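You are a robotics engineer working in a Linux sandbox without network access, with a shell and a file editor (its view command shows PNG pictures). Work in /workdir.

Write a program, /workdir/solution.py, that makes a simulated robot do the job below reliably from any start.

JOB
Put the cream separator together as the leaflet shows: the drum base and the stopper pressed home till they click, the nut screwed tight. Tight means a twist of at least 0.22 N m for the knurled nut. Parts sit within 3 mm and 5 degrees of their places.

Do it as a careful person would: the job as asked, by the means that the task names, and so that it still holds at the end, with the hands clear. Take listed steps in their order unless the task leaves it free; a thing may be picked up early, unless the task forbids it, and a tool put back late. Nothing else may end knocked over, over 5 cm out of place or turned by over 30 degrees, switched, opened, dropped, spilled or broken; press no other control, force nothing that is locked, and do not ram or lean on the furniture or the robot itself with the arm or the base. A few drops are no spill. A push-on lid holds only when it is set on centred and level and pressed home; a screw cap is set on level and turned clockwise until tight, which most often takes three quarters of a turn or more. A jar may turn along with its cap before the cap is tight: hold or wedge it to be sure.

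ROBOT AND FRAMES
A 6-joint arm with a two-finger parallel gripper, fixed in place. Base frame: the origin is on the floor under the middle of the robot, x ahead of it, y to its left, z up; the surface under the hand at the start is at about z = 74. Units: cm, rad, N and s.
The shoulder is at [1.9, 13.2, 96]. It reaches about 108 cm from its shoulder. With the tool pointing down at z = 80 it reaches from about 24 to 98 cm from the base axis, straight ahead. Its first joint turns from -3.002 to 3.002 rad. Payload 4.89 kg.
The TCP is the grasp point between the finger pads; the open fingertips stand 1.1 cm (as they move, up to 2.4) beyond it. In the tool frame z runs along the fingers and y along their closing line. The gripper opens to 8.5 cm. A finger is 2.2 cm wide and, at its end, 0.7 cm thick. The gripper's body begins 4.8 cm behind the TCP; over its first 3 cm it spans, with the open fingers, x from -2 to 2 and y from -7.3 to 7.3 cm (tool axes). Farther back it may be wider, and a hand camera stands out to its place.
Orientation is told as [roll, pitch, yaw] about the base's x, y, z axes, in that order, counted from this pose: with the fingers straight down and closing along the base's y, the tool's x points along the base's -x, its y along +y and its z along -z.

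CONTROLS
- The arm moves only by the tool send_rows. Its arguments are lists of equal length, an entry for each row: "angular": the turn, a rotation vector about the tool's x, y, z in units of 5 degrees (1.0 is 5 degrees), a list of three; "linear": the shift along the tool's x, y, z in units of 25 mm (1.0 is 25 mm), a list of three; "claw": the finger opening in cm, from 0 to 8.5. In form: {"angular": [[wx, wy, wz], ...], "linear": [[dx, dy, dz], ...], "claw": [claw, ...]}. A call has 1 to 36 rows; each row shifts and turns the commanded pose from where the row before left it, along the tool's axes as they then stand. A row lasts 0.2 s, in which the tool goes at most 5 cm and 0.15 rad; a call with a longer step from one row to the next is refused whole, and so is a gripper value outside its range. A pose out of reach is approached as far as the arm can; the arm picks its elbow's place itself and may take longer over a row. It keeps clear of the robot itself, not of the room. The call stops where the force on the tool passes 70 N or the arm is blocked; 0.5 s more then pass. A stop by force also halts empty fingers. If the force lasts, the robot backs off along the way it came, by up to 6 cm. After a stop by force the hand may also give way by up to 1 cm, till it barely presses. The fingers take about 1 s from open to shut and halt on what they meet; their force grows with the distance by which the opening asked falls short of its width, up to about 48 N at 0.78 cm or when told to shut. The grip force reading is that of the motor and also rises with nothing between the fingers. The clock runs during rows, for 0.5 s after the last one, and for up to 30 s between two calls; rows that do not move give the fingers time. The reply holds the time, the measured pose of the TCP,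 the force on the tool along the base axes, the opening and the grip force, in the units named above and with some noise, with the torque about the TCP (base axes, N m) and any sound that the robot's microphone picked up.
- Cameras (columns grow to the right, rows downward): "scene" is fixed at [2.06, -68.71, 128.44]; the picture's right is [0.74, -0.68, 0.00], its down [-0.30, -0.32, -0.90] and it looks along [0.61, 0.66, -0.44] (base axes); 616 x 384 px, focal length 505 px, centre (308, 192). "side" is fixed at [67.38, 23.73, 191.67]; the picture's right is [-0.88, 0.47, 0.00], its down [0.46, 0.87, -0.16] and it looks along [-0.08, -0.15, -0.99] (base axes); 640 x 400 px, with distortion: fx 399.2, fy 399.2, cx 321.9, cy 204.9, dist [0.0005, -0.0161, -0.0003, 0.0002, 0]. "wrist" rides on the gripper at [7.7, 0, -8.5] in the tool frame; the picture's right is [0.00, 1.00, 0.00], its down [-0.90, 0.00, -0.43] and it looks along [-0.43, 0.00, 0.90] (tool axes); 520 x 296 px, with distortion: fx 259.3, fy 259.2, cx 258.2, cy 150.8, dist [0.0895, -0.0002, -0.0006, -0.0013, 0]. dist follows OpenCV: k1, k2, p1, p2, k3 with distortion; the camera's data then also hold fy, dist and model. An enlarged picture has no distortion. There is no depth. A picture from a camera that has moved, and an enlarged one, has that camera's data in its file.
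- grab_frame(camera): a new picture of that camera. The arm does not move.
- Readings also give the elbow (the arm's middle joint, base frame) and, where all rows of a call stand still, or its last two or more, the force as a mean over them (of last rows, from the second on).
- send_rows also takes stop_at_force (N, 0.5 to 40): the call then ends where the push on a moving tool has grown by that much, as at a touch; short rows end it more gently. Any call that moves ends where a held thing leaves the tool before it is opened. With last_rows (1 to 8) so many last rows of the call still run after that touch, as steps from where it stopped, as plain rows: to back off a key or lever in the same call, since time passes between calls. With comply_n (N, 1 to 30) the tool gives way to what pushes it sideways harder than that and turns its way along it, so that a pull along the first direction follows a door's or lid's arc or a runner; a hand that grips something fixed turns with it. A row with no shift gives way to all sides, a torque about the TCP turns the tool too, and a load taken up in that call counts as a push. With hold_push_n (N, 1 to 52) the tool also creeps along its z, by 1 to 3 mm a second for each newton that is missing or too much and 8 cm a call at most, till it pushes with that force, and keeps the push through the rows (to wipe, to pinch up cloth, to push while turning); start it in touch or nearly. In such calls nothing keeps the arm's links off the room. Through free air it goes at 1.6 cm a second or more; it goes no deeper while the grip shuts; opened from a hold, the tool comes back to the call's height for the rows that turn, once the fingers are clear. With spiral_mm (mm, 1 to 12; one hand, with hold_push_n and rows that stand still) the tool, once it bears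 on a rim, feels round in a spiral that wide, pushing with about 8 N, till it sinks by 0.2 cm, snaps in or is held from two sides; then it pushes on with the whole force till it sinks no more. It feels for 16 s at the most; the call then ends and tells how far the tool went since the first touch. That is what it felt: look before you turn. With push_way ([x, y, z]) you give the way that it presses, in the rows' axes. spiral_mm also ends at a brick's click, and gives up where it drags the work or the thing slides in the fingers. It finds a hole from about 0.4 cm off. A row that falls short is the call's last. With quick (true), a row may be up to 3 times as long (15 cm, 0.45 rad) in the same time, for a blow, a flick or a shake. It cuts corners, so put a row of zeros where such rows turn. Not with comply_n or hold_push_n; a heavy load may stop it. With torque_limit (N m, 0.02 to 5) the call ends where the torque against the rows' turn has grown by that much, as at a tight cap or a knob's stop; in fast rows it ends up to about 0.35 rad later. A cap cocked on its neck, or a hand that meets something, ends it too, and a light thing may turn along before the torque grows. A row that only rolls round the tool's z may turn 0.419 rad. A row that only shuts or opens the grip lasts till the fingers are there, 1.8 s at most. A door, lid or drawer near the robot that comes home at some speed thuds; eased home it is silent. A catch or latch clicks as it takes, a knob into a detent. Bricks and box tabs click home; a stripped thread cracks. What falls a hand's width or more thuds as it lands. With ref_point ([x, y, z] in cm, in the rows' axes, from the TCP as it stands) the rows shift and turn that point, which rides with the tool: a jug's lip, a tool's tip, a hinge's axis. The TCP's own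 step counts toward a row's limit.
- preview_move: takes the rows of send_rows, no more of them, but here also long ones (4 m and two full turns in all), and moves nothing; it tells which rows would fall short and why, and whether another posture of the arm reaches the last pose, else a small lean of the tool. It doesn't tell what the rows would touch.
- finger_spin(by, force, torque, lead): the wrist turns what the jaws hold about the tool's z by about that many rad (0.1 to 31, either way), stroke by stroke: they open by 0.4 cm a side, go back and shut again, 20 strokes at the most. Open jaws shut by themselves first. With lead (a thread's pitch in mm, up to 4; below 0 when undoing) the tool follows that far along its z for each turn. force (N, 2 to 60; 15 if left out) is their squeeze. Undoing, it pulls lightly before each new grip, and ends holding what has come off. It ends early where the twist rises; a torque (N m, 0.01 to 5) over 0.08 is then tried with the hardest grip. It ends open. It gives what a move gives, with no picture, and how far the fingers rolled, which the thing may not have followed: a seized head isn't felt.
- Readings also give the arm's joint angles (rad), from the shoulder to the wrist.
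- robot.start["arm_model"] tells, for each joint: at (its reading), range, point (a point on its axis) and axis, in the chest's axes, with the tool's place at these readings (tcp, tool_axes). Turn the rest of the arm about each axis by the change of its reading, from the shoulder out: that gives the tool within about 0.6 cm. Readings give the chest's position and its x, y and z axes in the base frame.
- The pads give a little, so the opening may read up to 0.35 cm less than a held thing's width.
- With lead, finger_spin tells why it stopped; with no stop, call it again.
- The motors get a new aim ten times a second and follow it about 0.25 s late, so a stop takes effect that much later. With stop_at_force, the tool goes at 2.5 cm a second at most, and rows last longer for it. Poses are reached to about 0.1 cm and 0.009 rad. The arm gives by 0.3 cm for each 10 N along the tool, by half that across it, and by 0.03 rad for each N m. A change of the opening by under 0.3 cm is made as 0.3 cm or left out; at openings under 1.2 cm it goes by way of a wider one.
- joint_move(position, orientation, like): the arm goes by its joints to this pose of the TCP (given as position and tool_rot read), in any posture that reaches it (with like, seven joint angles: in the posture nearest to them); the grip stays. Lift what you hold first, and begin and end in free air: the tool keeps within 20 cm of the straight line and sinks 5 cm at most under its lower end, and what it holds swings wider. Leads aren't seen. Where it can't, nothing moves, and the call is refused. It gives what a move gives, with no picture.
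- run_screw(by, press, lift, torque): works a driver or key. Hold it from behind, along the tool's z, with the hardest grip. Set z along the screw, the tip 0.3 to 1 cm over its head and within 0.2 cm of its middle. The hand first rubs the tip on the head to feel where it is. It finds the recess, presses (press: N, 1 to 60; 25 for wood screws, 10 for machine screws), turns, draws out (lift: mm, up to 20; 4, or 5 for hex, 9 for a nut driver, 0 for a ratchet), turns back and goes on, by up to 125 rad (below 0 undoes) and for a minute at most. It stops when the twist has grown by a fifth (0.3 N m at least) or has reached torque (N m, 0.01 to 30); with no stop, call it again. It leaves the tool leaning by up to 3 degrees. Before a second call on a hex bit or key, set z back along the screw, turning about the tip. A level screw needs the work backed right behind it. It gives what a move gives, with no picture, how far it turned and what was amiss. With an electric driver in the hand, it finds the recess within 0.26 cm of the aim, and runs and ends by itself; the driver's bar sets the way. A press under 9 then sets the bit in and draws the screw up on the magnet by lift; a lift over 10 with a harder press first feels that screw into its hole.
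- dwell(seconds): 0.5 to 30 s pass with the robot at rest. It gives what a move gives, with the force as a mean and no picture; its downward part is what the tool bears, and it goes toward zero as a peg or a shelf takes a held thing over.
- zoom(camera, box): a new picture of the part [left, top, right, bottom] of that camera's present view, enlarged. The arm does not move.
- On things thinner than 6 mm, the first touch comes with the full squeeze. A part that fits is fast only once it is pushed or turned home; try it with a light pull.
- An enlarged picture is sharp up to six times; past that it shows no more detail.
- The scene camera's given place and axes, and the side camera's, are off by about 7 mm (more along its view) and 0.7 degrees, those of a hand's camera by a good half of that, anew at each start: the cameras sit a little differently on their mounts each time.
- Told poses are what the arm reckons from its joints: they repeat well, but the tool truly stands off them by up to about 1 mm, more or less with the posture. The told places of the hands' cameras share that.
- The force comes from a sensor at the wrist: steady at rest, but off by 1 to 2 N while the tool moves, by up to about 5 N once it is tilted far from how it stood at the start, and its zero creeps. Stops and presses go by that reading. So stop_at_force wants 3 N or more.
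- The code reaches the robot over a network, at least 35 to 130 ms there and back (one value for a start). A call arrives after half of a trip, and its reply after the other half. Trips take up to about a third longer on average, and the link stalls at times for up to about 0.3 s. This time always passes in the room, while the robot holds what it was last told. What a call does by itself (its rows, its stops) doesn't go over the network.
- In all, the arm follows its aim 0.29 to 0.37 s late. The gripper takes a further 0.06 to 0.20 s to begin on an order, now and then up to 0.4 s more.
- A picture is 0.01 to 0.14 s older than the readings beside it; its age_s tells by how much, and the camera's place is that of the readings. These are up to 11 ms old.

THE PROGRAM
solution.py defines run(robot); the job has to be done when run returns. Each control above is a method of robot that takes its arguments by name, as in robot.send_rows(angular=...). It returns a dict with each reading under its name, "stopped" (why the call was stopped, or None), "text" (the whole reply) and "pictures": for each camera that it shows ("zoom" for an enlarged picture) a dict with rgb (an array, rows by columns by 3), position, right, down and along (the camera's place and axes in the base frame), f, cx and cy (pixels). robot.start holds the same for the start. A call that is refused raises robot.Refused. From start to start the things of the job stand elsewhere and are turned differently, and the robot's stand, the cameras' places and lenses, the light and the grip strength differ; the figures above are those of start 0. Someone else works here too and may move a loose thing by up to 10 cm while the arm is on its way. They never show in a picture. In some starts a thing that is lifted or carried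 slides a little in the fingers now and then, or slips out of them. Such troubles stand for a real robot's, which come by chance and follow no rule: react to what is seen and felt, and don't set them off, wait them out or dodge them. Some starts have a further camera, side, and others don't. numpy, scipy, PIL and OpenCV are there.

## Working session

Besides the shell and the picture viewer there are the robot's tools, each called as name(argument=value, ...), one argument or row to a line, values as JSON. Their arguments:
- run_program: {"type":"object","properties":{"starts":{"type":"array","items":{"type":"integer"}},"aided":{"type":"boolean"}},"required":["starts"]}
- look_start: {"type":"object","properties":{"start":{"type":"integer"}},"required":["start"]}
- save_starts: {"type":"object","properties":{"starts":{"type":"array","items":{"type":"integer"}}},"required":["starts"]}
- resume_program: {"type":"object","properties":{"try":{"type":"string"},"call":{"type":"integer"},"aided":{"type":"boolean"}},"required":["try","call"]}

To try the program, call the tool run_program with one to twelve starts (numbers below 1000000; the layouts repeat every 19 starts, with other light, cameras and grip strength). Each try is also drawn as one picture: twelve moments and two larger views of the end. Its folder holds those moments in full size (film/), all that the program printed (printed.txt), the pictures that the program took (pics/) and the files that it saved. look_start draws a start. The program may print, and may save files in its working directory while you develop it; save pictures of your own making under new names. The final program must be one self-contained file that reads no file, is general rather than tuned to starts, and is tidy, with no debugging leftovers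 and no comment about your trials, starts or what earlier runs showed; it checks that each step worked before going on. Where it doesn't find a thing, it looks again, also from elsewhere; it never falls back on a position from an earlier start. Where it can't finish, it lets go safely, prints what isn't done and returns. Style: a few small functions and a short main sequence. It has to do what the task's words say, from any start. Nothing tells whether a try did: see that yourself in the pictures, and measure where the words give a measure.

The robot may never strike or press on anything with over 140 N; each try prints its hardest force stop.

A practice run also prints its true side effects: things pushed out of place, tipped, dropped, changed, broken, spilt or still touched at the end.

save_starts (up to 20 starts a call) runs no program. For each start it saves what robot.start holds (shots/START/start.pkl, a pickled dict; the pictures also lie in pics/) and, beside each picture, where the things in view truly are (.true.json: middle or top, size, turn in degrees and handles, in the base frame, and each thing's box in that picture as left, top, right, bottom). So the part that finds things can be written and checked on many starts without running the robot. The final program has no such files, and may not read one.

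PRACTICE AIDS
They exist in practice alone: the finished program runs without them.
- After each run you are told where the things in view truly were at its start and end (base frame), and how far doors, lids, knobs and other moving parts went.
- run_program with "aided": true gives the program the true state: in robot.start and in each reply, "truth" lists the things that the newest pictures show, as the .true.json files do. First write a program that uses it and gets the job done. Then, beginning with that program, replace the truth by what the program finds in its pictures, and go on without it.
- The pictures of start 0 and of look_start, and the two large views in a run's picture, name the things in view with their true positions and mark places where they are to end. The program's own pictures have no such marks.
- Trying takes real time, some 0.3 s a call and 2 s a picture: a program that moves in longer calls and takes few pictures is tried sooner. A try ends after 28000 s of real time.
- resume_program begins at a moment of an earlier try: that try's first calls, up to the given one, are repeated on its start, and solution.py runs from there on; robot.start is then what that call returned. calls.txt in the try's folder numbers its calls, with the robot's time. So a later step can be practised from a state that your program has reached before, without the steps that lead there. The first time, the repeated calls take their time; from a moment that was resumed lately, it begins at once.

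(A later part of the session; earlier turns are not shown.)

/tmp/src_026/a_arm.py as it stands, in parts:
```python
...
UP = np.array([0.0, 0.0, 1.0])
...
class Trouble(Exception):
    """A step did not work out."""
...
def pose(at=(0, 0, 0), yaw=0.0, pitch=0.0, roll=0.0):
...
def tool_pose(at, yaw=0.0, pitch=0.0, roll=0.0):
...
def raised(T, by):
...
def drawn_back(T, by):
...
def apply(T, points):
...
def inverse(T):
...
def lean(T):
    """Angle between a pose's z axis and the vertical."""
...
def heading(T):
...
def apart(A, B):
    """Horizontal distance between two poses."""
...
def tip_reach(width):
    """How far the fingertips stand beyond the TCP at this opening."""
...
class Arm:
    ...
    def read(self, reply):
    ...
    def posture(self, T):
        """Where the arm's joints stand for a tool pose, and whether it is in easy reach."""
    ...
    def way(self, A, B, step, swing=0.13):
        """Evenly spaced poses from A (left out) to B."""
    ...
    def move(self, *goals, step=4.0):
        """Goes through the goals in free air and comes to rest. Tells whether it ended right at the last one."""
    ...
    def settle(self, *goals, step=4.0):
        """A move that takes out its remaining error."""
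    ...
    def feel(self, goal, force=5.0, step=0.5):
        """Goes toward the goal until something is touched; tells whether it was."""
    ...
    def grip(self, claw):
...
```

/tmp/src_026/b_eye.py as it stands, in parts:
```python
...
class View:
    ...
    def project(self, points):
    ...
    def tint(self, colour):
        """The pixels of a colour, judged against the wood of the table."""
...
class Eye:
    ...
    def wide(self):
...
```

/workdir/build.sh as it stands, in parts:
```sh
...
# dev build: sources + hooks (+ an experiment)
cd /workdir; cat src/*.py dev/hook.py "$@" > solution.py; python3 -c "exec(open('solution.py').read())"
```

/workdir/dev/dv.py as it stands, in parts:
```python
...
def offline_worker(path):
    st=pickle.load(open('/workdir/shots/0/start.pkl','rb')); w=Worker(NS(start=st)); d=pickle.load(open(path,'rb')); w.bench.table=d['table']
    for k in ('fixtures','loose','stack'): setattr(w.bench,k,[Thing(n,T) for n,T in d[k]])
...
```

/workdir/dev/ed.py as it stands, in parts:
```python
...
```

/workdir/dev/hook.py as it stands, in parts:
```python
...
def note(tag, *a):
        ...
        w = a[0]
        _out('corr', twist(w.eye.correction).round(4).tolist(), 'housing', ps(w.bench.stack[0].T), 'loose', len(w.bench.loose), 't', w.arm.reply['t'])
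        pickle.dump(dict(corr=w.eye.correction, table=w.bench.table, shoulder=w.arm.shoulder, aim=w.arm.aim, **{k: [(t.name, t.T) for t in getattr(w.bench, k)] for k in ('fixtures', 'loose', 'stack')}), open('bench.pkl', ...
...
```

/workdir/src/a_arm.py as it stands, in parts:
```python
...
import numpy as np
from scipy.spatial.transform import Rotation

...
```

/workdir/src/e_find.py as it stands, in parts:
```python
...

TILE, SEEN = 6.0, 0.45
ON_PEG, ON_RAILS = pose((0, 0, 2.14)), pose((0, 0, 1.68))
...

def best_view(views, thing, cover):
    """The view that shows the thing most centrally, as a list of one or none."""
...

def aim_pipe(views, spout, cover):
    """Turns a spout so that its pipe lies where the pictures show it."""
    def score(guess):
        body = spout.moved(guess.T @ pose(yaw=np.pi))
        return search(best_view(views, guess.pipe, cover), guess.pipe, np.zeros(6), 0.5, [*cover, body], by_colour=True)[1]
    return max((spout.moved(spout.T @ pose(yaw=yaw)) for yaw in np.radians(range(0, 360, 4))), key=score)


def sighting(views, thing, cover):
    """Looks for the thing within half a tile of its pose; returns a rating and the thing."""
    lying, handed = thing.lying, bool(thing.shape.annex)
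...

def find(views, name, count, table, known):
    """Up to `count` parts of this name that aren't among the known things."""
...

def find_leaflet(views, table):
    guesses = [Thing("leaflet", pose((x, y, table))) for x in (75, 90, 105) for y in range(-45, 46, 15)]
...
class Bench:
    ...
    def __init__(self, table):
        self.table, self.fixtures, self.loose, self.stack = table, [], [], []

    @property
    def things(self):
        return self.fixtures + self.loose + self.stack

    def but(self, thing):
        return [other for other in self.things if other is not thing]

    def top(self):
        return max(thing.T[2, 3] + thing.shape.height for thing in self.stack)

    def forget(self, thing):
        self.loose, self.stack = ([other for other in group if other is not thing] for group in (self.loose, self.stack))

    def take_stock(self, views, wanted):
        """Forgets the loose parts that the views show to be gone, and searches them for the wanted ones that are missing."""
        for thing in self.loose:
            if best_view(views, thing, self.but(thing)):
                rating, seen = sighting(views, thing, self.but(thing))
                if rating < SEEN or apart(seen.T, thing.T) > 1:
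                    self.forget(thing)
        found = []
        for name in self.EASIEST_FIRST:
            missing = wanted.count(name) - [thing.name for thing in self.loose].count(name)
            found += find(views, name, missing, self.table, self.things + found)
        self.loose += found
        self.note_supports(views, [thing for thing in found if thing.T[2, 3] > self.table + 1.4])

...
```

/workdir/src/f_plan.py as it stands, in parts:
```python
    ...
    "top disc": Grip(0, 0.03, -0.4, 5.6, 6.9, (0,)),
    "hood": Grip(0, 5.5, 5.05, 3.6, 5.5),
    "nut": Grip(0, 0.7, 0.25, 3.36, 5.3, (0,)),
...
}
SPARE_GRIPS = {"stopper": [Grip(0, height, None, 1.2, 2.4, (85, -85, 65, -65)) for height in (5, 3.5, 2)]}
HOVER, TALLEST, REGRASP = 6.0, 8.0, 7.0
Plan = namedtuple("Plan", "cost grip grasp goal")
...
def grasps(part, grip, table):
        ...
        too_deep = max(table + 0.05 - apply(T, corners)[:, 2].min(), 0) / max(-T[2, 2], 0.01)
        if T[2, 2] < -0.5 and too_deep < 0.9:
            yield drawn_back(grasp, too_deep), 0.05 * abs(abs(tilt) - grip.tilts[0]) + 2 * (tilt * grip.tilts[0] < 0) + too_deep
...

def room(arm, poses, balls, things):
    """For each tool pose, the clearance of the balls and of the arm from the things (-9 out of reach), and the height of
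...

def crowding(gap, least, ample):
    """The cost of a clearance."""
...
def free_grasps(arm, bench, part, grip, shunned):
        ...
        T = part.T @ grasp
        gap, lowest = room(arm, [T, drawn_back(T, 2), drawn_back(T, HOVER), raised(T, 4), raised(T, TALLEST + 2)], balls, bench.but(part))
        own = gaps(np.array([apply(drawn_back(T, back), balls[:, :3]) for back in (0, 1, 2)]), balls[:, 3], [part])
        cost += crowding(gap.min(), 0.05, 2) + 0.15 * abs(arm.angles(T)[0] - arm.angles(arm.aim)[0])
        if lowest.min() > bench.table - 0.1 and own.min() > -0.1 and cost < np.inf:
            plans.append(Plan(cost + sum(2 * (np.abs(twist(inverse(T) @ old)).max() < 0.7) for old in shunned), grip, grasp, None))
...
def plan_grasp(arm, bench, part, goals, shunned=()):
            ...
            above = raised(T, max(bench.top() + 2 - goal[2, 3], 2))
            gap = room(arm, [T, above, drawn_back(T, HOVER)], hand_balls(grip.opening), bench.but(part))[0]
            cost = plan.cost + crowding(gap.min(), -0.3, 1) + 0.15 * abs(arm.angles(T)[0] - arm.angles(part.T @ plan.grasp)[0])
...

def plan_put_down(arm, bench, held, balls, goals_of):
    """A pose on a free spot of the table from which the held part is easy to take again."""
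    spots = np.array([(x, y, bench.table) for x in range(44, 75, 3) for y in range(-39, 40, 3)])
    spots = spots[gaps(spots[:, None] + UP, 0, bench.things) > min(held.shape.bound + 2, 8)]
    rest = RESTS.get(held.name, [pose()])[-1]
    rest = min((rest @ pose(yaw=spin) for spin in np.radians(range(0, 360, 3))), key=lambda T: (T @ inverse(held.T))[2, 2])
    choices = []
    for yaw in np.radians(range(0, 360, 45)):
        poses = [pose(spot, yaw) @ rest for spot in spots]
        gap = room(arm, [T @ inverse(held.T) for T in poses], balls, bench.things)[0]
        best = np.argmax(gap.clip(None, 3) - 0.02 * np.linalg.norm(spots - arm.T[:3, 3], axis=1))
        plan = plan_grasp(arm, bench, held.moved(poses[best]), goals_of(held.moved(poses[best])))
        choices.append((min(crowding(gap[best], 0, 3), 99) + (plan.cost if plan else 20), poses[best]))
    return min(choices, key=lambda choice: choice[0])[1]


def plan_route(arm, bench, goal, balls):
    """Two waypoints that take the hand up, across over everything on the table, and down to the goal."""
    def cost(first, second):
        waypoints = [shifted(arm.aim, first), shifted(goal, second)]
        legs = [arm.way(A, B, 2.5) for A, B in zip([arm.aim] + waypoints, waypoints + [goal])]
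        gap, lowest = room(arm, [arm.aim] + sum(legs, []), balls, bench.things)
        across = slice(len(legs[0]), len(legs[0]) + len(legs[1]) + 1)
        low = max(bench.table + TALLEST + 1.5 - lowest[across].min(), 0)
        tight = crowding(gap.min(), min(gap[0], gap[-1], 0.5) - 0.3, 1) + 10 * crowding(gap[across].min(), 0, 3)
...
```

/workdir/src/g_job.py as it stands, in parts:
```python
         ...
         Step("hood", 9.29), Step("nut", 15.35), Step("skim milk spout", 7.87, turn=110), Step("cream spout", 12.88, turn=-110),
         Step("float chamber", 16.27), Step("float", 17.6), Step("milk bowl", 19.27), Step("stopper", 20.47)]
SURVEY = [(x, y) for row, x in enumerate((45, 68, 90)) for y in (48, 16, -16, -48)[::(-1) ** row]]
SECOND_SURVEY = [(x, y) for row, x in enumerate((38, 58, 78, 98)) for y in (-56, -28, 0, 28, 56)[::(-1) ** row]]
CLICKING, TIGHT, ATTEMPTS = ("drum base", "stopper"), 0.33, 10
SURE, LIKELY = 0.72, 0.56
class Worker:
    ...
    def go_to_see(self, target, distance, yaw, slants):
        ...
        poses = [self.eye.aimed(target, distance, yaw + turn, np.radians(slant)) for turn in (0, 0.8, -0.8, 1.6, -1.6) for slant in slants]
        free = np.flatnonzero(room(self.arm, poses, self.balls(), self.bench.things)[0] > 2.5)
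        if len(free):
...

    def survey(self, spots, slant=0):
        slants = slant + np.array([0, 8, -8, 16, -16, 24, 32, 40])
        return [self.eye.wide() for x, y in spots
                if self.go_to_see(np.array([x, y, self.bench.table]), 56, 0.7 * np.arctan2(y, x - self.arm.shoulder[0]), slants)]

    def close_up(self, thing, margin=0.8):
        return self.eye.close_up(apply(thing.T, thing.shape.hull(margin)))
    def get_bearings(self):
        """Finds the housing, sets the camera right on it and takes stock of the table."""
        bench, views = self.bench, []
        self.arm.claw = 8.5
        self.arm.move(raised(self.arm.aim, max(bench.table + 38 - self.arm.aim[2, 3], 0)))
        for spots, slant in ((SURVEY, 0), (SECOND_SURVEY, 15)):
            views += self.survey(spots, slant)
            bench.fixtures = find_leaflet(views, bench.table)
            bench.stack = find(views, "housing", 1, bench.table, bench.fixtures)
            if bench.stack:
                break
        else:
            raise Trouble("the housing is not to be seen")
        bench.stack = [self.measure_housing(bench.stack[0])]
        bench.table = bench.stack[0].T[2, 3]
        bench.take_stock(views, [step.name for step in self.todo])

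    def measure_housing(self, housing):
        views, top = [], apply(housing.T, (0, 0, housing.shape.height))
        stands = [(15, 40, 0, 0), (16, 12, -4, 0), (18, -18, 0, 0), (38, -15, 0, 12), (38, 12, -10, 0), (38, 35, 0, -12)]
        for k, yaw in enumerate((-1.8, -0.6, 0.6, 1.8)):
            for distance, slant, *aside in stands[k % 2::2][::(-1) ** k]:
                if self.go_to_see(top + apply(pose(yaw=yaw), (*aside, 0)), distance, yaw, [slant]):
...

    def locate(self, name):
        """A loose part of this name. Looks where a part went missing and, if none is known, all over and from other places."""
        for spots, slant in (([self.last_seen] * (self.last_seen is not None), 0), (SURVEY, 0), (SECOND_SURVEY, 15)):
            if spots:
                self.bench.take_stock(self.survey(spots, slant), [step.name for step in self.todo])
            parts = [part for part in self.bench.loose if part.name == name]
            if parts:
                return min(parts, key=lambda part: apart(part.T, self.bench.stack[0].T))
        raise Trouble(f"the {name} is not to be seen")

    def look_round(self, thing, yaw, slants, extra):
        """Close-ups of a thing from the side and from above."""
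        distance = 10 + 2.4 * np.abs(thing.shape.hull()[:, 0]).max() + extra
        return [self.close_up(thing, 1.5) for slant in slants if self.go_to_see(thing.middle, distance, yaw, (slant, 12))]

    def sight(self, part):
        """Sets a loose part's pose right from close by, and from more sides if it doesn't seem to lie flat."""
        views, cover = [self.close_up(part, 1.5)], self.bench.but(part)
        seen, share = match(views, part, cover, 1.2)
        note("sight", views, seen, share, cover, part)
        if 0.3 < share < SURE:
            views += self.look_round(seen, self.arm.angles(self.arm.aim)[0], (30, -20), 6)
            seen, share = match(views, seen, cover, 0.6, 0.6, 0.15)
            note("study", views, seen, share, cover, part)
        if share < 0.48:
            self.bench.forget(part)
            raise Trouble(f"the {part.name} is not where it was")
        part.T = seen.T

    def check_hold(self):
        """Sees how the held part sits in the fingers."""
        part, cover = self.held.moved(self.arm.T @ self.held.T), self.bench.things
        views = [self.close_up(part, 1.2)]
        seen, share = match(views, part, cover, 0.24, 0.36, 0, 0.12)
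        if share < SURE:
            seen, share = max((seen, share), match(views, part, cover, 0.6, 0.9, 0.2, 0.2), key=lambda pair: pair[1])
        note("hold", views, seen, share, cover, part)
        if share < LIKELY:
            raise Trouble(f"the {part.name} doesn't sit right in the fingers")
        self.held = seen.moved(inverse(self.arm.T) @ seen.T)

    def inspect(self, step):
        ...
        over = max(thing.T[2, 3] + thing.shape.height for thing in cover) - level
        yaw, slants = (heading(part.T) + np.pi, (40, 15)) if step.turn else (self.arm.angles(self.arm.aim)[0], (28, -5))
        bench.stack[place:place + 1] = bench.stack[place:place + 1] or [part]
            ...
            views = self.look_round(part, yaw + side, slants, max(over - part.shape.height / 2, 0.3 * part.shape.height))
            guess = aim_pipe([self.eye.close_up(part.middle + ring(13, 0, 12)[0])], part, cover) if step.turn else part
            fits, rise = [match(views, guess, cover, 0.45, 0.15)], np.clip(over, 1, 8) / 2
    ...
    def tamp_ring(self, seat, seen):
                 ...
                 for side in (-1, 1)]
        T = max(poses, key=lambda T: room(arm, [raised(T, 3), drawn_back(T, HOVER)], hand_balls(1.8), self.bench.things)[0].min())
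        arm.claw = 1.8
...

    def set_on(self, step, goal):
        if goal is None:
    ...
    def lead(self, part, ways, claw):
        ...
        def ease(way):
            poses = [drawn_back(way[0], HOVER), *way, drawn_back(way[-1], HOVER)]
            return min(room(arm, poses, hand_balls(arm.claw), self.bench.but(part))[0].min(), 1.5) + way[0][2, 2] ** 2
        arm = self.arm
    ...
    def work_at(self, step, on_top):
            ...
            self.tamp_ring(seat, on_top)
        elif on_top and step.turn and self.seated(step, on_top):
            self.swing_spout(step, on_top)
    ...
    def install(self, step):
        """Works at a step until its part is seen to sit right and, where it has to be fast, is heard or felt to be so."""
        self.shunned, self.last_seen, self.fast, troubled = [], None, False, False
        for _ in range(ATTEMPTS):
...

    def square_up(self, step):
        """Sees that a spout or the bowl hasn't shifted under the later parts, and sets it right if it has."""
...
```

View /workdir/pics/a.png

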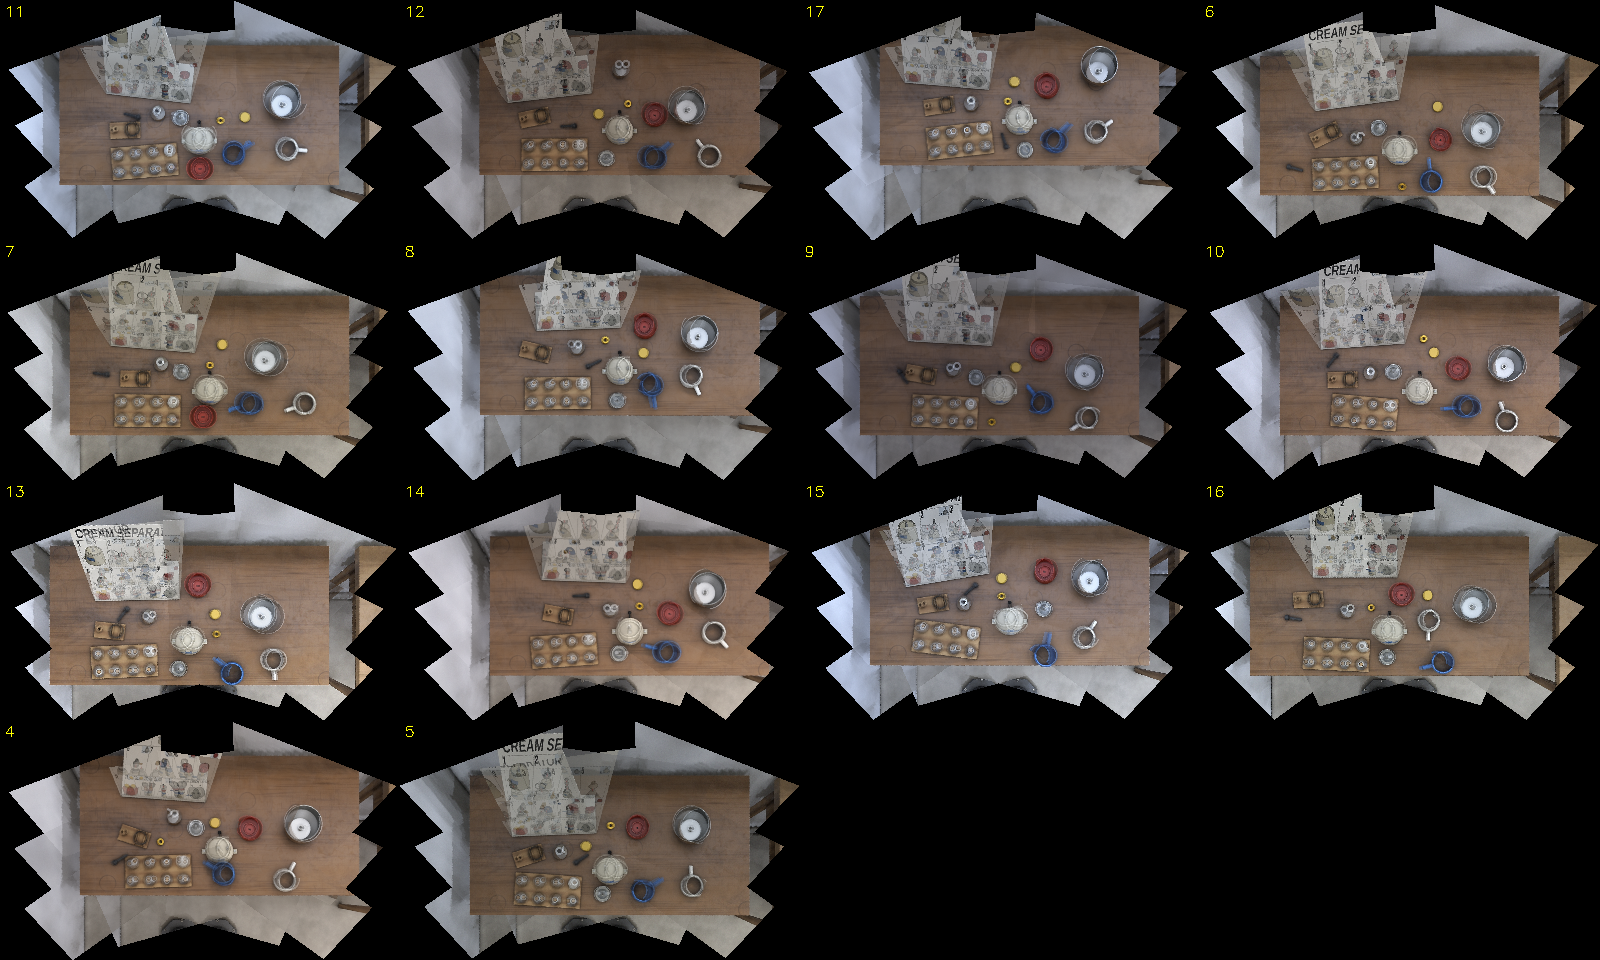

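```bash
cd /workdir && cp -r src /tmp/src_027 && cat > /tmp/e.py <<'EOF'
exec(open('dev/ed.py').read())
# ---- finding
between('e','TILE, SEEN = ','def best_view','''def tipped(shape, degrees):
    """The pose of a part that lies on the table tipped by this angle, with its middle over the origin."""
    T = pose(pitch=np.radians(degrees)) @ pose(-shape.middle)
    return raised(T, -apply(T, np.insert(shape.section, 1, 0, axis=1))[:, 2].min())


TILE, SEEN = 6.0, 0.45
PERCHES = {"cone disc": 2.14, "top disc": 2.14, "sealing ring": 1.68}
LYING = {"stopper": 84.6}
TOPPLED = {"drum base": (115.4,), "cone disc": (180, 127.4), "top disc": (180, 118.2), "hood": (116.4, 90, 180), "nut": (90,),
           "skim milk spout": (180, 90), "cream spout": (180, 90), "float chamber": (180, 90), "float": (90,), "milk bowl": (180,)}


def rests(name, dropped):
    """The poses in which a part is laid out, on its peg or rails or on the table, and those in which a fall may leave it."""
    perched = [pose(PERCHES[name] * UP)] if name in PERCHES else []
    return perched + [tipped(SHAPES[name], angle) for angle in (LYING.get(name, 0), *TOPPLED.get(name, ()) * dropped)]


''')
between('e','def aim_pipe','def sighting','''def aim_pipe(views, spout, cover):
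    """Turns a spout so that its pipe lies where the pictures show it."""
    def score(guess):
        pipe, hiding = guess.pipe, [*cover, spout.moved(guess.T @ pose(yaw=np.pi))]
        end = apply(pipe.T, [(0, 0, pipe.shape.height - 1)])
        return max((search([view], pipe, np.zeros(6), 0.5, hiding, by_colour=True)[1] for view in views if showing(view, end, hiding)[0]), default=0)
    return max((spout.moved(spout.T @ pose(yaw=yaw)) for yaw in np.radians(range(0, 360, 4))), key=score)


''')
between('e','def find(views','def find_leaflet','''def find(views, name, count, tiles, known, dropped=False):
    """Up to `count` parts of this name that aren't among the known things."""
    found = []
    for batch in [rests(name, True)] if dropped else [[rest] for rest in rests(name, False)]:
        rated = [sighting(views, Thing(name, pose(tile) @ rest), known + found) for tile in tiles for rest in batch if len(found) < count]
        for rating, thing in sorted(rated, key=lambda pair: -pair[0]):
            if rating > SEEN and len(found) < count and not overlaps(thing, found):
                found.append(thing)
    return found


''')
sub('e','''        self.table, self.fixtures, self.loose, self.stack = table, [], [], []
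''','''        self.table, self.fixtures, self.loose, self.stack = table, [], [], []
        self.edges = np.array([[25.0, -50.0], [100.0, 50.0]])

    def spots(self, spacing, margin):
        """Points all over the table."""
        axes = [np.linspace(low + margin, high - margin, int(np.ceil((high - low - 2 * margin) / spacing)) + 1) for low, high in self.edges.T]
        return np.array([(x, y, self.table) for row, x in enumerate(axes[0]) for y in axes[1][::(-1) ** row]])

    def measure_table(self, views):
        """Sets the table's edges to where its wood is seen to end."""
        axes = np.arange(15.0, 136), np.arange(-100.0, 101)
        points = np.stack(np.meshgrid(*axes, [self.table], indexing="ij"), -1)[:, :, 0]
        seen, wood = np.zeros((2, *points.shape[:2]))
        for view in views:
            uv = view.project(points)
            inside = view.inside(uv)
            seen += inside
            wood[inside] += view.tint("wood")[tuple(np.int_(uv[inside]).T[::-1])]
        for k, axis in enumerate(axes):
            runs = ndimage.label((wood > seen / 2).sum(1 - k) > 0.25 * (seen > 0).sum(1 - k) + 5)[0]
            if runs.any():
                self.edges[:, k] = axis[runs == 1 + np.bincount(runs)[1:].argmax()][[0, -1]]
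''')
sub('e','''    def take_stock(self, views, wanted):''','''    def take_stock(self, views, wanted, dropped):''')
sub('e','''found += find(views, name, missing, self.table, self.things + found)''','''found += find(views, name, missing, self.spots(TILE, 2), self.things + found, dropped)''')
sub('e','''[thing for thing in found if thing.T[2, 3] > self.table + 1.4])''','''[thing for thing in found if thing.T[2, 3] > self.table + 1.4 and lean(thing.T) < 0.1])''')
sub('a','''from scipy.spatial.transform import Rotation''','''from scipy import ndimage
from scipy.spatial.transform import Rotation''')
# ---- planning
between('f','def room(','def crowding','''def room(arm, bench, poses, balls, but=None):
    """For each tool pose, the clearance of the balls and of the arm from the things and from the walls that may stand behind and
    beside the table (-9 out of reach), and the height of the lowest ball over the table."""
    stands = [arm.posture(T) for T in poses]
    links = [np.r_[np.linspace(*stand.chain[:2], 6), stand.chain[2:]] for stand in stands]
    centres = np.concatenate([[apply(T, balls[:, :3]) for T in poses], links], axis=1)
    radii = np.r_[balls[:, 3], np.full(len(links[0]), 6.0)]
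    inside = np.minimum((bench.edges[1] - centres[..., :2]).min(-1), centres[..., 1] - bench.edges[0, 1])
    gap = np.minimum(gaps(centres, radii, bench.but(but)), (inside + 1.5 - radii).min(1))
    return np.where([stand.ok for stand in stands], gap, -9), (centres[..., 2] - radii).min(1) - bench.table


''')
sub('f','''room(arm, [T, drawn_back(T, 2), drawn_back(T, HOVER), raised(T, 4), raised(T, TALLEST + 2)], balls, bench.but(part))''','''room(arm, bench, [T, drawn_back(T, 2), drawn_back(T, HOVER), raised(T, 4), raised(T, TALLEST + 2)], balls, part)''')
sub('f','lowest.min() > bench.table - 0.1 and','lowest.min() > -0.1 and')
sub('f','room(arm, [T, above, drawn_back(T, HOVER)], hand_balls(grip.opening), bench.but(part))[0]','room(arm, bench, [T, above, drawn_back(T, HOVER)], hand_balls(grip.opening), part)[0]')
sub('f','room(arm, [arm.aim] + sum(legs, []), balls, bench.things)','room(arm, bench, [arm.aim] + sum(legs, []), balls)')
sub('f','low = max(bench.table + TALLEST + 1.5 - lowest[across].min(), 0)','low = max(TALLEST + 1.5 - lowest[across].min(), 0)')
sub('f','T[2, 2] < -0.5 and too_deep','T[2, 2] < -0.4 and too_deep')
between('f','def plan_put_down','def plan_route','''def plan_put_down(arm, bench, held, balls, goals_of):
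    """A pose on a free spot of the table from which the held part is easy to take again. If the hand can't turn it right way up, it
    is one from which the part will tip that way."""
    def fits(T):
        hand = T @ inverse(held.T)
        return hand[2, 2] < -0.4 and (apply(hand, balls[:, :3])[:, 2] - balls[:, 3]).min() > -0.45
    angles = LYING.get(held.name, 0) + np.r_[0, 20:181:5]
    tips = ([tipped(held.shape, angle) @ pose(yaw=spin) for spin in np.radians(range(0, 360, 3))] for angle in angles)
    rest = next((T for T in (min(spins, key=lambda T: (T @ inverse(held.T))[2, 2]) for spins in tips) if fits(T)), pose())
    spots = bench.spots(4, 15)
    spots = spots[gaps(spots[:, None] + UP, 0, bench.things) > min(held.shape.bound + 3, 8)]
    choices = []
    for yaw in np.radians(range(0, 360, 45)):
        gap = room(arm, bench, [pose(spot, yaw) @ rest @ inverse(held.T) for spot in spots], balls)[0]
        best = np.argmax(gap.clip(None, 4) - 0.02 * np.linalg.norm(spots - bench.stack[0].T[:3, 3], axis=1))
        part = held.moved(pose(spots[best], yaw) @ rest)
        plan = plan_grasp(arm, bench, part, goals_of(part))
        choices.append((min(crowding(gap[best], 0, 4), 99) + (plan.cost if plan else 20), part.T))
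    return min(choices, key=lambda choice: choice[0])[1]


''')
between('f','SPARE_GRIPS = ','HOVER, TALLEST','''ASLANT = [sign * tilt for tilt in (45, 55, 65, 80, 115, 125, 135) for sign in (1, -1)]
SPARE_GRIPS = {
    "drum base": [Grip(0, height, None, 1.8, 3.5, ASLANT) for height in (4.8, 6.3)],
    "cone disc": [Grip(0, 0.1, None, 5.6, 7.2, ASLANT)],
    "top disc": [Grip(0, 2.4, 2, 2.8, 4.2), Grip(0, 0.1, None, 5.6, 7.2, ASLANT)],
    "hood": [Grip(0, 5.5, 5.05, 3.6, 5.5), Grip(0, 1.9, None, 6.8, 8.4, ASLANT)],
    "nut": [Grip(0, 0.9, None, 3.36, 5, ASLANT)],
    "skim milk spout": [Grip(5.25, 0.8, None, 0.35, 2, ASLANT)],
    "cream spout": [Grip(5.25, 0.8, None, 0.35, 2, ASLANT)],
    "float chamber": [Grip(5.21, 3.1, None, 0.4, 2, ASLANT)],
    "float": [Grip(0, 1, None, 4.8, 6.4, ASLANT)],
    "stopper": [Grip(0, height, None, 1.2, 2.4, (85, -85, 65, -65)) for height in (5, 3.5, 2)],
}
''')
sub('f','''"hood": Grip(0, 5.5, 5.05, 3.6, 5.5),''','''"hood": Grip(0, 2.1, 1.2, 6.8, 8.3),''')
# ---- job
between('g','SURVEY = [','CLICKING, ','')
sub('g','Step("stopper", 20.47)','Step("stopper", 20.25)')
sub('g','room(self.arm, poses, self.balls(), self.bench.things)[0] > 2.5','room(self.arm, self.bench, poses, self.balls())[0] > 2.5')
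between('g','    def survey(','    def close_up','''    def survey(self, spots, slant=0):
        slants = slant + np.array([0, 8, -8, 16, -16, 24, 32, 40])
        return [self.eye.wide() for spot in spots
                if self.go_to_see(spot, 56, 0.7 * np.arctan2(spot[1], spot[0] - self.arm.shoulder[0]), slants)]

''')
between('g','        bench, views = self.bench, []\n','    def measure_housing','''        bench, views = self.bench, []
        self.arm.claw = 8.5
        self.arm.move(raised(self.arm.aim, max(bench.table + 38 - self.arm.aim[2, 3], 0)))
        for slant in (0, 15):
            views += self.survey([np.array([x, y, bench.table]) for x, y in ((60, 30), (65, -35))], 15 + slant)
            first = self.eye.zoom(np.r_[0, 0, self.eye.size])
            bench.measure_table(views)
            views += self.survey(bench.spots(*SURVEYS[slant]), slant)
            bench.measure_table(views)
            bench.fixtures = find_leaflet(views, bench.table)
            bench.stack = find(views, "housing", 1, bench.spots(TILE, 2), bench.fixtures)
            if bench.stack:
                break
        else:
            raise Trouble("the housing is not to be seen")
        bench.stack = [self.measure_housing(bench.stack[0])]
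        bench.table = bench.stack[0].T[2, 3]
        bench.take_stock(views, [step.name for step in self.todo], False)

''')
EOF
python3 /tmp/e.py; python3 - <<'EOF'
exec(open('dev/dv.py').read())
import collections
print(collections.Counter(tuple(np.round(pickle.load(open(f,'rb'))['position'])) for f in glob.glob('shots/*/start.pkl')))
for s in range(19):
    v,tr=start_view(s); b=Bench(74.); b.measure_table([v]); H=[T for n,T in truth(s) if n=='cone disc']
    print(s,b.edges.T.ravel(),end=' | ')
EOF
```

```text
Counter({(np.float64(40.0), np.float64(24.0), np.float64(106.0)): 2, (np.float64(52.0), np.float64(20.0), np.float64(104.0)): 1, (np.float64(54.0), np.float64(9.0), np.float64(109.0)): 1, (np.float64(37.0), np.float64(-33.0), np.float64(107.0)): 1, (np.float64(51.0), np.float64(9.0), np.float64(110.0)): 1, (np.float64(56.0), np.float64(6.0), np.float64(107.0)): 1, (np.float64(55.0), np.float64(9.0), np.float64(103.0)): 1, (np.float64(55.0), np.float64(9.0), np.float64(104.0)): 1, (np.float64(57.0), np.float64(21.0), np.float64(106.0)): 1, (np.float64(42.0), np.float64(-26.0), np.float64(111.0)): 1, (np.float64(48.0), np.float64(29.0), np.float64(105.0)): 1, (np.float64(36.0), np.float64(-27.0), np.float64(106.0)): 1, (np.float64(44.0), np.float64(-40.0), np.float64(104.0)): 1, (np.float64(56.0), np.float64(-3.0), np.float64(112.0)): 1, (np.float64(56.0), np.float64(-23.0), np.float64(112.0)): 1, (np.float64(43.0), np.float64(-12.0), np.float64(106.0)): 1, (np.float64(33.0), np.float64(-30.0), np.float64(108.0)): 1, (np.float64(56.0), np.float64(-2.0), np.float64(104.0)): 1, (np.float64(56.0), np.float64(3.0), np.float64(105.0)): 1, (np.float64(49.0), np.float64(-33.0), np.float64(105.0)): 1, (np.float64(35.0), np.float64(36.0), np.float64(110.0)): 1, (np.float64(44.0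), np.float64(34.0), np.float64(103.0)): 1, (np.float64(55.0), np.float64(11.0), np.float64(105.0)): 1, (np.float64(41.0), np.float64(25.0), np.float64(109.0)): 1, (np.float64(47.0), np.float64(-26.0), np.float64(102.0)): 1, (np.float64(45.0), np.float64(-14.0), np.float64(106.0)): 1, (np.float64(50.0), np.float64(-18.0), np.float64(107.0)): 1, (np.float64(48.0), np.float64(34.0), np.float64(110.0)): 1, (np.float64(46.0), np.float64(39.0), np.float64(105.0)): 1, (np.float64(56.0), np.float64(0.0), np.float64(107.0)): 1, (np.float64(59.0), np.float64(18.0), np.float64(112.0)): 1, (np.float64(53.0), np.float64(7.0), np.float64(107.0)): 1, (np.float64(59.0), np.float64(13.0), np.float64(105.0)): 1, (np.float64(56.0), np.float64(-13.0), np.float64(111.0)): 1, (np.float64(32.0), np.float64(33.0), np.float64(111.0)): 1, (np.float64(31.0), np.float64(35.0), np.float64(107.0)): 1, (np.float64(43.0), np.float64(-30.0), np.float64(103.0)): 1, (np.float64(54.0), np.float64(12.0), np.float64(105.0)): 1})
0 [ 32.  80. -25.  75.] | 1 [32. 76. 15. 74.] | 2 [ 34.  90. -80. -15.] | 3 [42. 85. 39. 64.] | 4 [ 48. 111. -58.  42.] | 5 [ 46.  82. -44.  20.] | 6 [ 36.  83. -46. -19.] | 7 [ 45.  99. -36.  61.] | 8 [48. 97. -7. 33.] | 9 [ 37.  81. -45.  -2.] | 10 [ 37.  82. -10.  60.] | 11 [ 46. 111. -39.   4.] | 12 [ 47.  98. -24.  59.] | 13 [ 34.  91. -62.   7.] | 14 [37. 85. -9. 54.] | 15 [43. 85. 16. 65.] | 16 [49. 97.  7. 63.] | 17 [53. 91. -9. 15.] | 18 [47. 90.  9. 70.] | 
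```

```bash
cd /workdir && cat > /tmp/e.py <<'EOF'
exec(open('dev/ed.py').read())
between('e','    def spots(','    def measure_table','''    def spots(self, spacing, margin):
        """Points all over the table, row by row."""
        low, high = self.edges[0] + margin, self.edges[1] - margin
        xs, ys = map(np.linspace, low, high, np.int_(np.ceil((high - low).clip(0) / spacing)) + 1)
        return np.array([(x, y, self.table) for row, x in enumerate(xs) for y in ys[::(-1) ** row]])

''')
sub('g','CLICKING, TIGHT, ATTEMPTS = ("drum base", "stopper"), 0.33, 10','''SURVEYS = [((24, 34), (11, 20), 0), ((18, 26), (8, 12), 15)]  # spacing and margin of the spots, slant of the camera
CLICKING, TIGHT, ATTEMPTS = ("drum base", "stopper"), 0.33, 12''')
between('g','    def survey(','    def close_up','''    def look_down(self, spot, slant=0):
        slants = slant + np.array([0, 8, -8, 16, -16, 24, 32, 40])
        return self.go_to_see(spot, 56, 0.7 * np.arctan2(spot[1], spot[0] - self.arm.shoulder[0]), slants)

    def survey(self, spacing, margin, slant):
        return [self.eye.wide() for spot in self.bench.spots(spacing, margin) if self.look_down(spot, slant)]

''')
between('g','        bench, views = self.bench, []\n','            bench.fixtures = find_leaflet','''        bench = self.bench
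        self.arm.claw = 8.5
        self.arm.move(raised(self.arm.aim, max(bench.table + 38 - self.arm.aim[2, 3], 0)))
        overview = [self.eye.zoom(np.r_[0, 0, self.eye.size]) for y in (22, -22) if self.go_to_see(np.array([50, y, bench.table]), 60, 0, (0, 8))]
        bench.measure_table(overview)
        views = []
        for survey in SURVEYS:
            views += self.survey(*survey)
            bench.measure_table(views + overview)
''')
sub('g','"""Finds the housing, sets the camera right on it and takes stock of the table."""','"""Measures the table, finds the housing, sets the camera right on it and takes stock of the parts."""')
between('g','    def locate(','    def look_round','''    def locate(self, name):
        """A loose part of this name. Looks where a part went missing and, if none is known, all over and from other places."""
        bench, wanted = self.bench, [step.name for step in self.todo]
        for survey in [None, *SURVEYS]:
            if survey:
                bench.take_stock(self.survey(*survey), wanted, True)
            elif self.last_seen is not None:
                spot = np.r_[self.last_seen, bench.table]
                bench.take_stock([self.eye.wide() for slant in (15, -15) if self.look_down(spot, slant)], wanted, True)
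            parts = [part for part in bench.loose if part.name == name]
            if parts:
                return min(parts, key=lambda part: apart(part.T, bench.stack[0].T))
        raise Trouble(f"the {name} is not to be seen")

''')
between('g','    def look_round(','    def check_hold','''    def look_round(self, thing, yaw, slants, extra):
        """Close-ups of a thing at several slants."""
        hull = thing.shape.hull()
        target, distance = apply(thing.T, (hull.min(0) + hull.max(0)) / 2), 10 + 2.4 * hull[:, 0].max() + extra
        return [self.close_up(thing, 1.5) for slant in slants if self.go_to_see(target, distance, yaw, (slant, 12))]

    def study(self, part, cover):
        """Tries every way in which a part may rest against pictures from more sides; returns the best fit and its share."""
        views = self.look_round(part, self.arm.angles(self.arm.aim)[0], (35, 8, -20), 8)
        guesses = [part]
        for rest in rests(part.name, True):
            guess = part.moved(pose((*part.middle[:2], self.bench.table)) @ rest)
            guess = search(views, guess, (2, 2, 0, 0, 0, np.pi * guess.lying), 0.25, cover)[0]
            guesses.append(aim_pipe(views, guess, cover) if guess.shape.annex else guess)
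        seen, share = max((match(views, guess, cover, 0.6, 0.6, 0.15) for guess in guesses), key=lambda pair: pair[1])
        note("study", views, seen, share, cover, part)
        return seen, share

    def sight(self, part):
        """Sets a loose part's pose right from close by."""
        views, cover = [self.close_up(part, 1.5)], self.bench.but(part)
        seen, share = match(views, part, cover, 1.2)
        note("sight", views, seen, share, cover, part)
        if share < SURE:
            seen, share = self.study(part, cover)
        if share < 0.48:
            self.bench.forget(part)
            raise Trouble(f"the {part.name} is not where it was")
        part.T = seen.T

''')
sub('g','''(heading(part.T) + np.pi, (40, 15))''','''(heading(part.T) + np.pi, (45, 25))''')
sub('g','''aim_pipe([self.eye.close_up(part.middle + ring(13, 0, 12)[0])], part, cover) if step.turn''','''aim_pipe(views, part, cover) if step.turn''')
sub('g','''room(arm, [raised(T, 3), drawn_back(T, HOVER)], hand_balls(1.8), self.bench.things)''','''room(arm, self.bench, [raised(T, 3), drawn_back(T, HOVER)], hand_balls(1.8), seen)''')
sub('g','''room(arm, poses, hand_balls(arm.claw), self.bench.but(part))''','''room(arm, self.bench, poses, hand_balls(arm.claw), part)''')
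sub('g','''    def set_on(self, step, goal):''','''    def tamp_disc(self, seat, seen):
        """Presses a disc that hangs askew down onto the others, with a fingertip on its high side and one on its low side."""
        arm, high = self.arm, np.arctan2(-seen.T[1, 2], -seen.T[0, 2])
        poses = [drawn_back(tool_pose(seat[:3, 3] + seen.shape.height * UP, high + side * np.pi / 2), tip_reach(2)) for side in (-1, 1)]
        T = min(poses, key=lambda T: abs(arm.posture(T).spin))
        arm.claw = 3.2
        self.travel(raised(T, self.bench.top() + 2 - seat[2, 3] - seen.shape.height))
        arm.settle(raised(T, seen.T[2, 3] - seat[2, 3] + 0.8), step=1)
        arm.grip(2.1)
        arm.feel(raised(T, -0.3), 4)
        note("tamp", arm.T[2, 3] - T[2, 3], arm)
        arm.grip(3.2)
        arm.move(raised(T, 8), step=1.5)

    def set_on(self, step, goal):''')
sub('g','''        elif on_top and step.turn and self.seated(step, on_top):''','''        elif on_top and "disc" in step.name and apart(on_top.T, seat) < 0.8:
            self.tamp_disc(seat, on_top)
        elif on_top and step.turn and self.seated(step, on_top):''')
between('g','        self.shunned, self.last_seen, self.fast, troubled','    def square_up','''        self.shunned, self.last_seen, self.fast, troubles = [], None, False, [None]
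        while len(troubles) <= ATTEMPTS:
            try:
                if troubles[-1]:
                    self.recover(step)
                near = self.last_seen is not None and np.linalg.norm(self.last_seen - self.seat(step)[:2, 3]) < 7
                on_top = self.inspect(step) if near else None
                if self.done(step, on_top):
                    return
                if not self.fast:
                    self.work_at(step, on_top)
                troubles.append(None)
            except Trouble as trouble:
                note("trouble", self.arm)
                troubles.append(str(trouble))
                if troubles.count(troubles[-1]) > 3:
                    raise
                print(f"Going over it again, as {trouble}.")
        raise Trouble(f"the {step.name} could not be put in place")

''')
sub('dev/dv.py',"w.bench.table=d['table']","w.bench.table=d['table']; H=d['stack'][0][1][:2,3]; w.bench.edges=np.array([H+(-22,-70),H+(48,70)]); w.arm.shoulder=d['shoulder']")
sub('dev/hook.py',"'loose', len(w.bench.loose),","'loose', len(w.bench.loose), 'edges', (w.bench.edges-w.bench.stack[0].T[:2,3]).round().ravel().tolist(),")
sub('dev/t8.py','@LYING','@rests("stopper",False)[0]')
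EOF
python3 /tmp/e.py; ./build.sh; grep -h "inspect cone disc\|inspect top" runs/02[67]_start*/notes.txt | sed -E 's/.*rot \[([^,]*), ([^,]*),.*/\1 \2/' | awk '{printf "%.0f\n", sqrt($1*$1+$2*$2)}' | sort -n | uniq -c; python3 dev/t8.py runs/02[67]_start{4,5,6,7,8,9,10,11,12,13,14,15,16,17}/bench.pkl 2>&1 | grep -v "^Trace" | sed -E 's/cone  1\.[0-9] \| //g' | head -30
```

```text
     21 0
     40 1
     40 2
      9 3
      7 4
      3 5
runs/027_start4/bench.pkl 8s seali 5.2/41 | skim  3.0/12 | float 1.0 | stopp 1.6/17
runs/027_start5/bench.pkl 7s seali 5.2/42 | skim  3.2/11 | stopp 1.4/28
runs/026_start6/bench.pkl 8s seali 5.2/41 | skim  3.1/11 | stopp 1.9/17
runs/026_start7/bench.pkl 8s seali 5.2/41 | skim  2.8/12 | stopp 0.8/39
runs/026_start8/bench.pkl 9s seali 5.2/41 | skim  3.0/12 | stopp 1.2/28
runs/026_start9/bench.pkl 7s seali 5.2/41 | skim  3.0/11 | float 1.1/11 | stopp 5.8/17
runs/027_start10/bench.pkl 7s seali 5.2/41 | skim  2.8/12 | stopp 3.6/17
runs/026_start11/bench.pkl 7s seali 5.2/41 | skim  3.2/11 | stopp 9.9/MOVE
runs/026_start12/bench.pkl 8s seali 5.2/42 | hood 0.7/11 | skim  3.2/12 | float 1.1 | stopp 4.2/22
runs/027_start13/bench.pkl 7s seali 5.3/41 | skim  2.9/12 | stopp 3.7/17
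runs/027_start14/bench.pkl 6s seali 5.2/41 | skim  2.9/11 | stopp 7.5/MOVE
runs/027_start15/bench.pkl 6s seali 5.4/41 | skim  3.3/11 | stopp 9.4/MOVE
runs/027_start16/bench.pkl 7s seali 5.2/41 | skim  2.8/11 | stopp 1.5/17
runs/026_start17/bench.pkl 7s seali 5.4/42 | skim  3.2/11 | milk  1.8/36 | stopp 0.6/39
```

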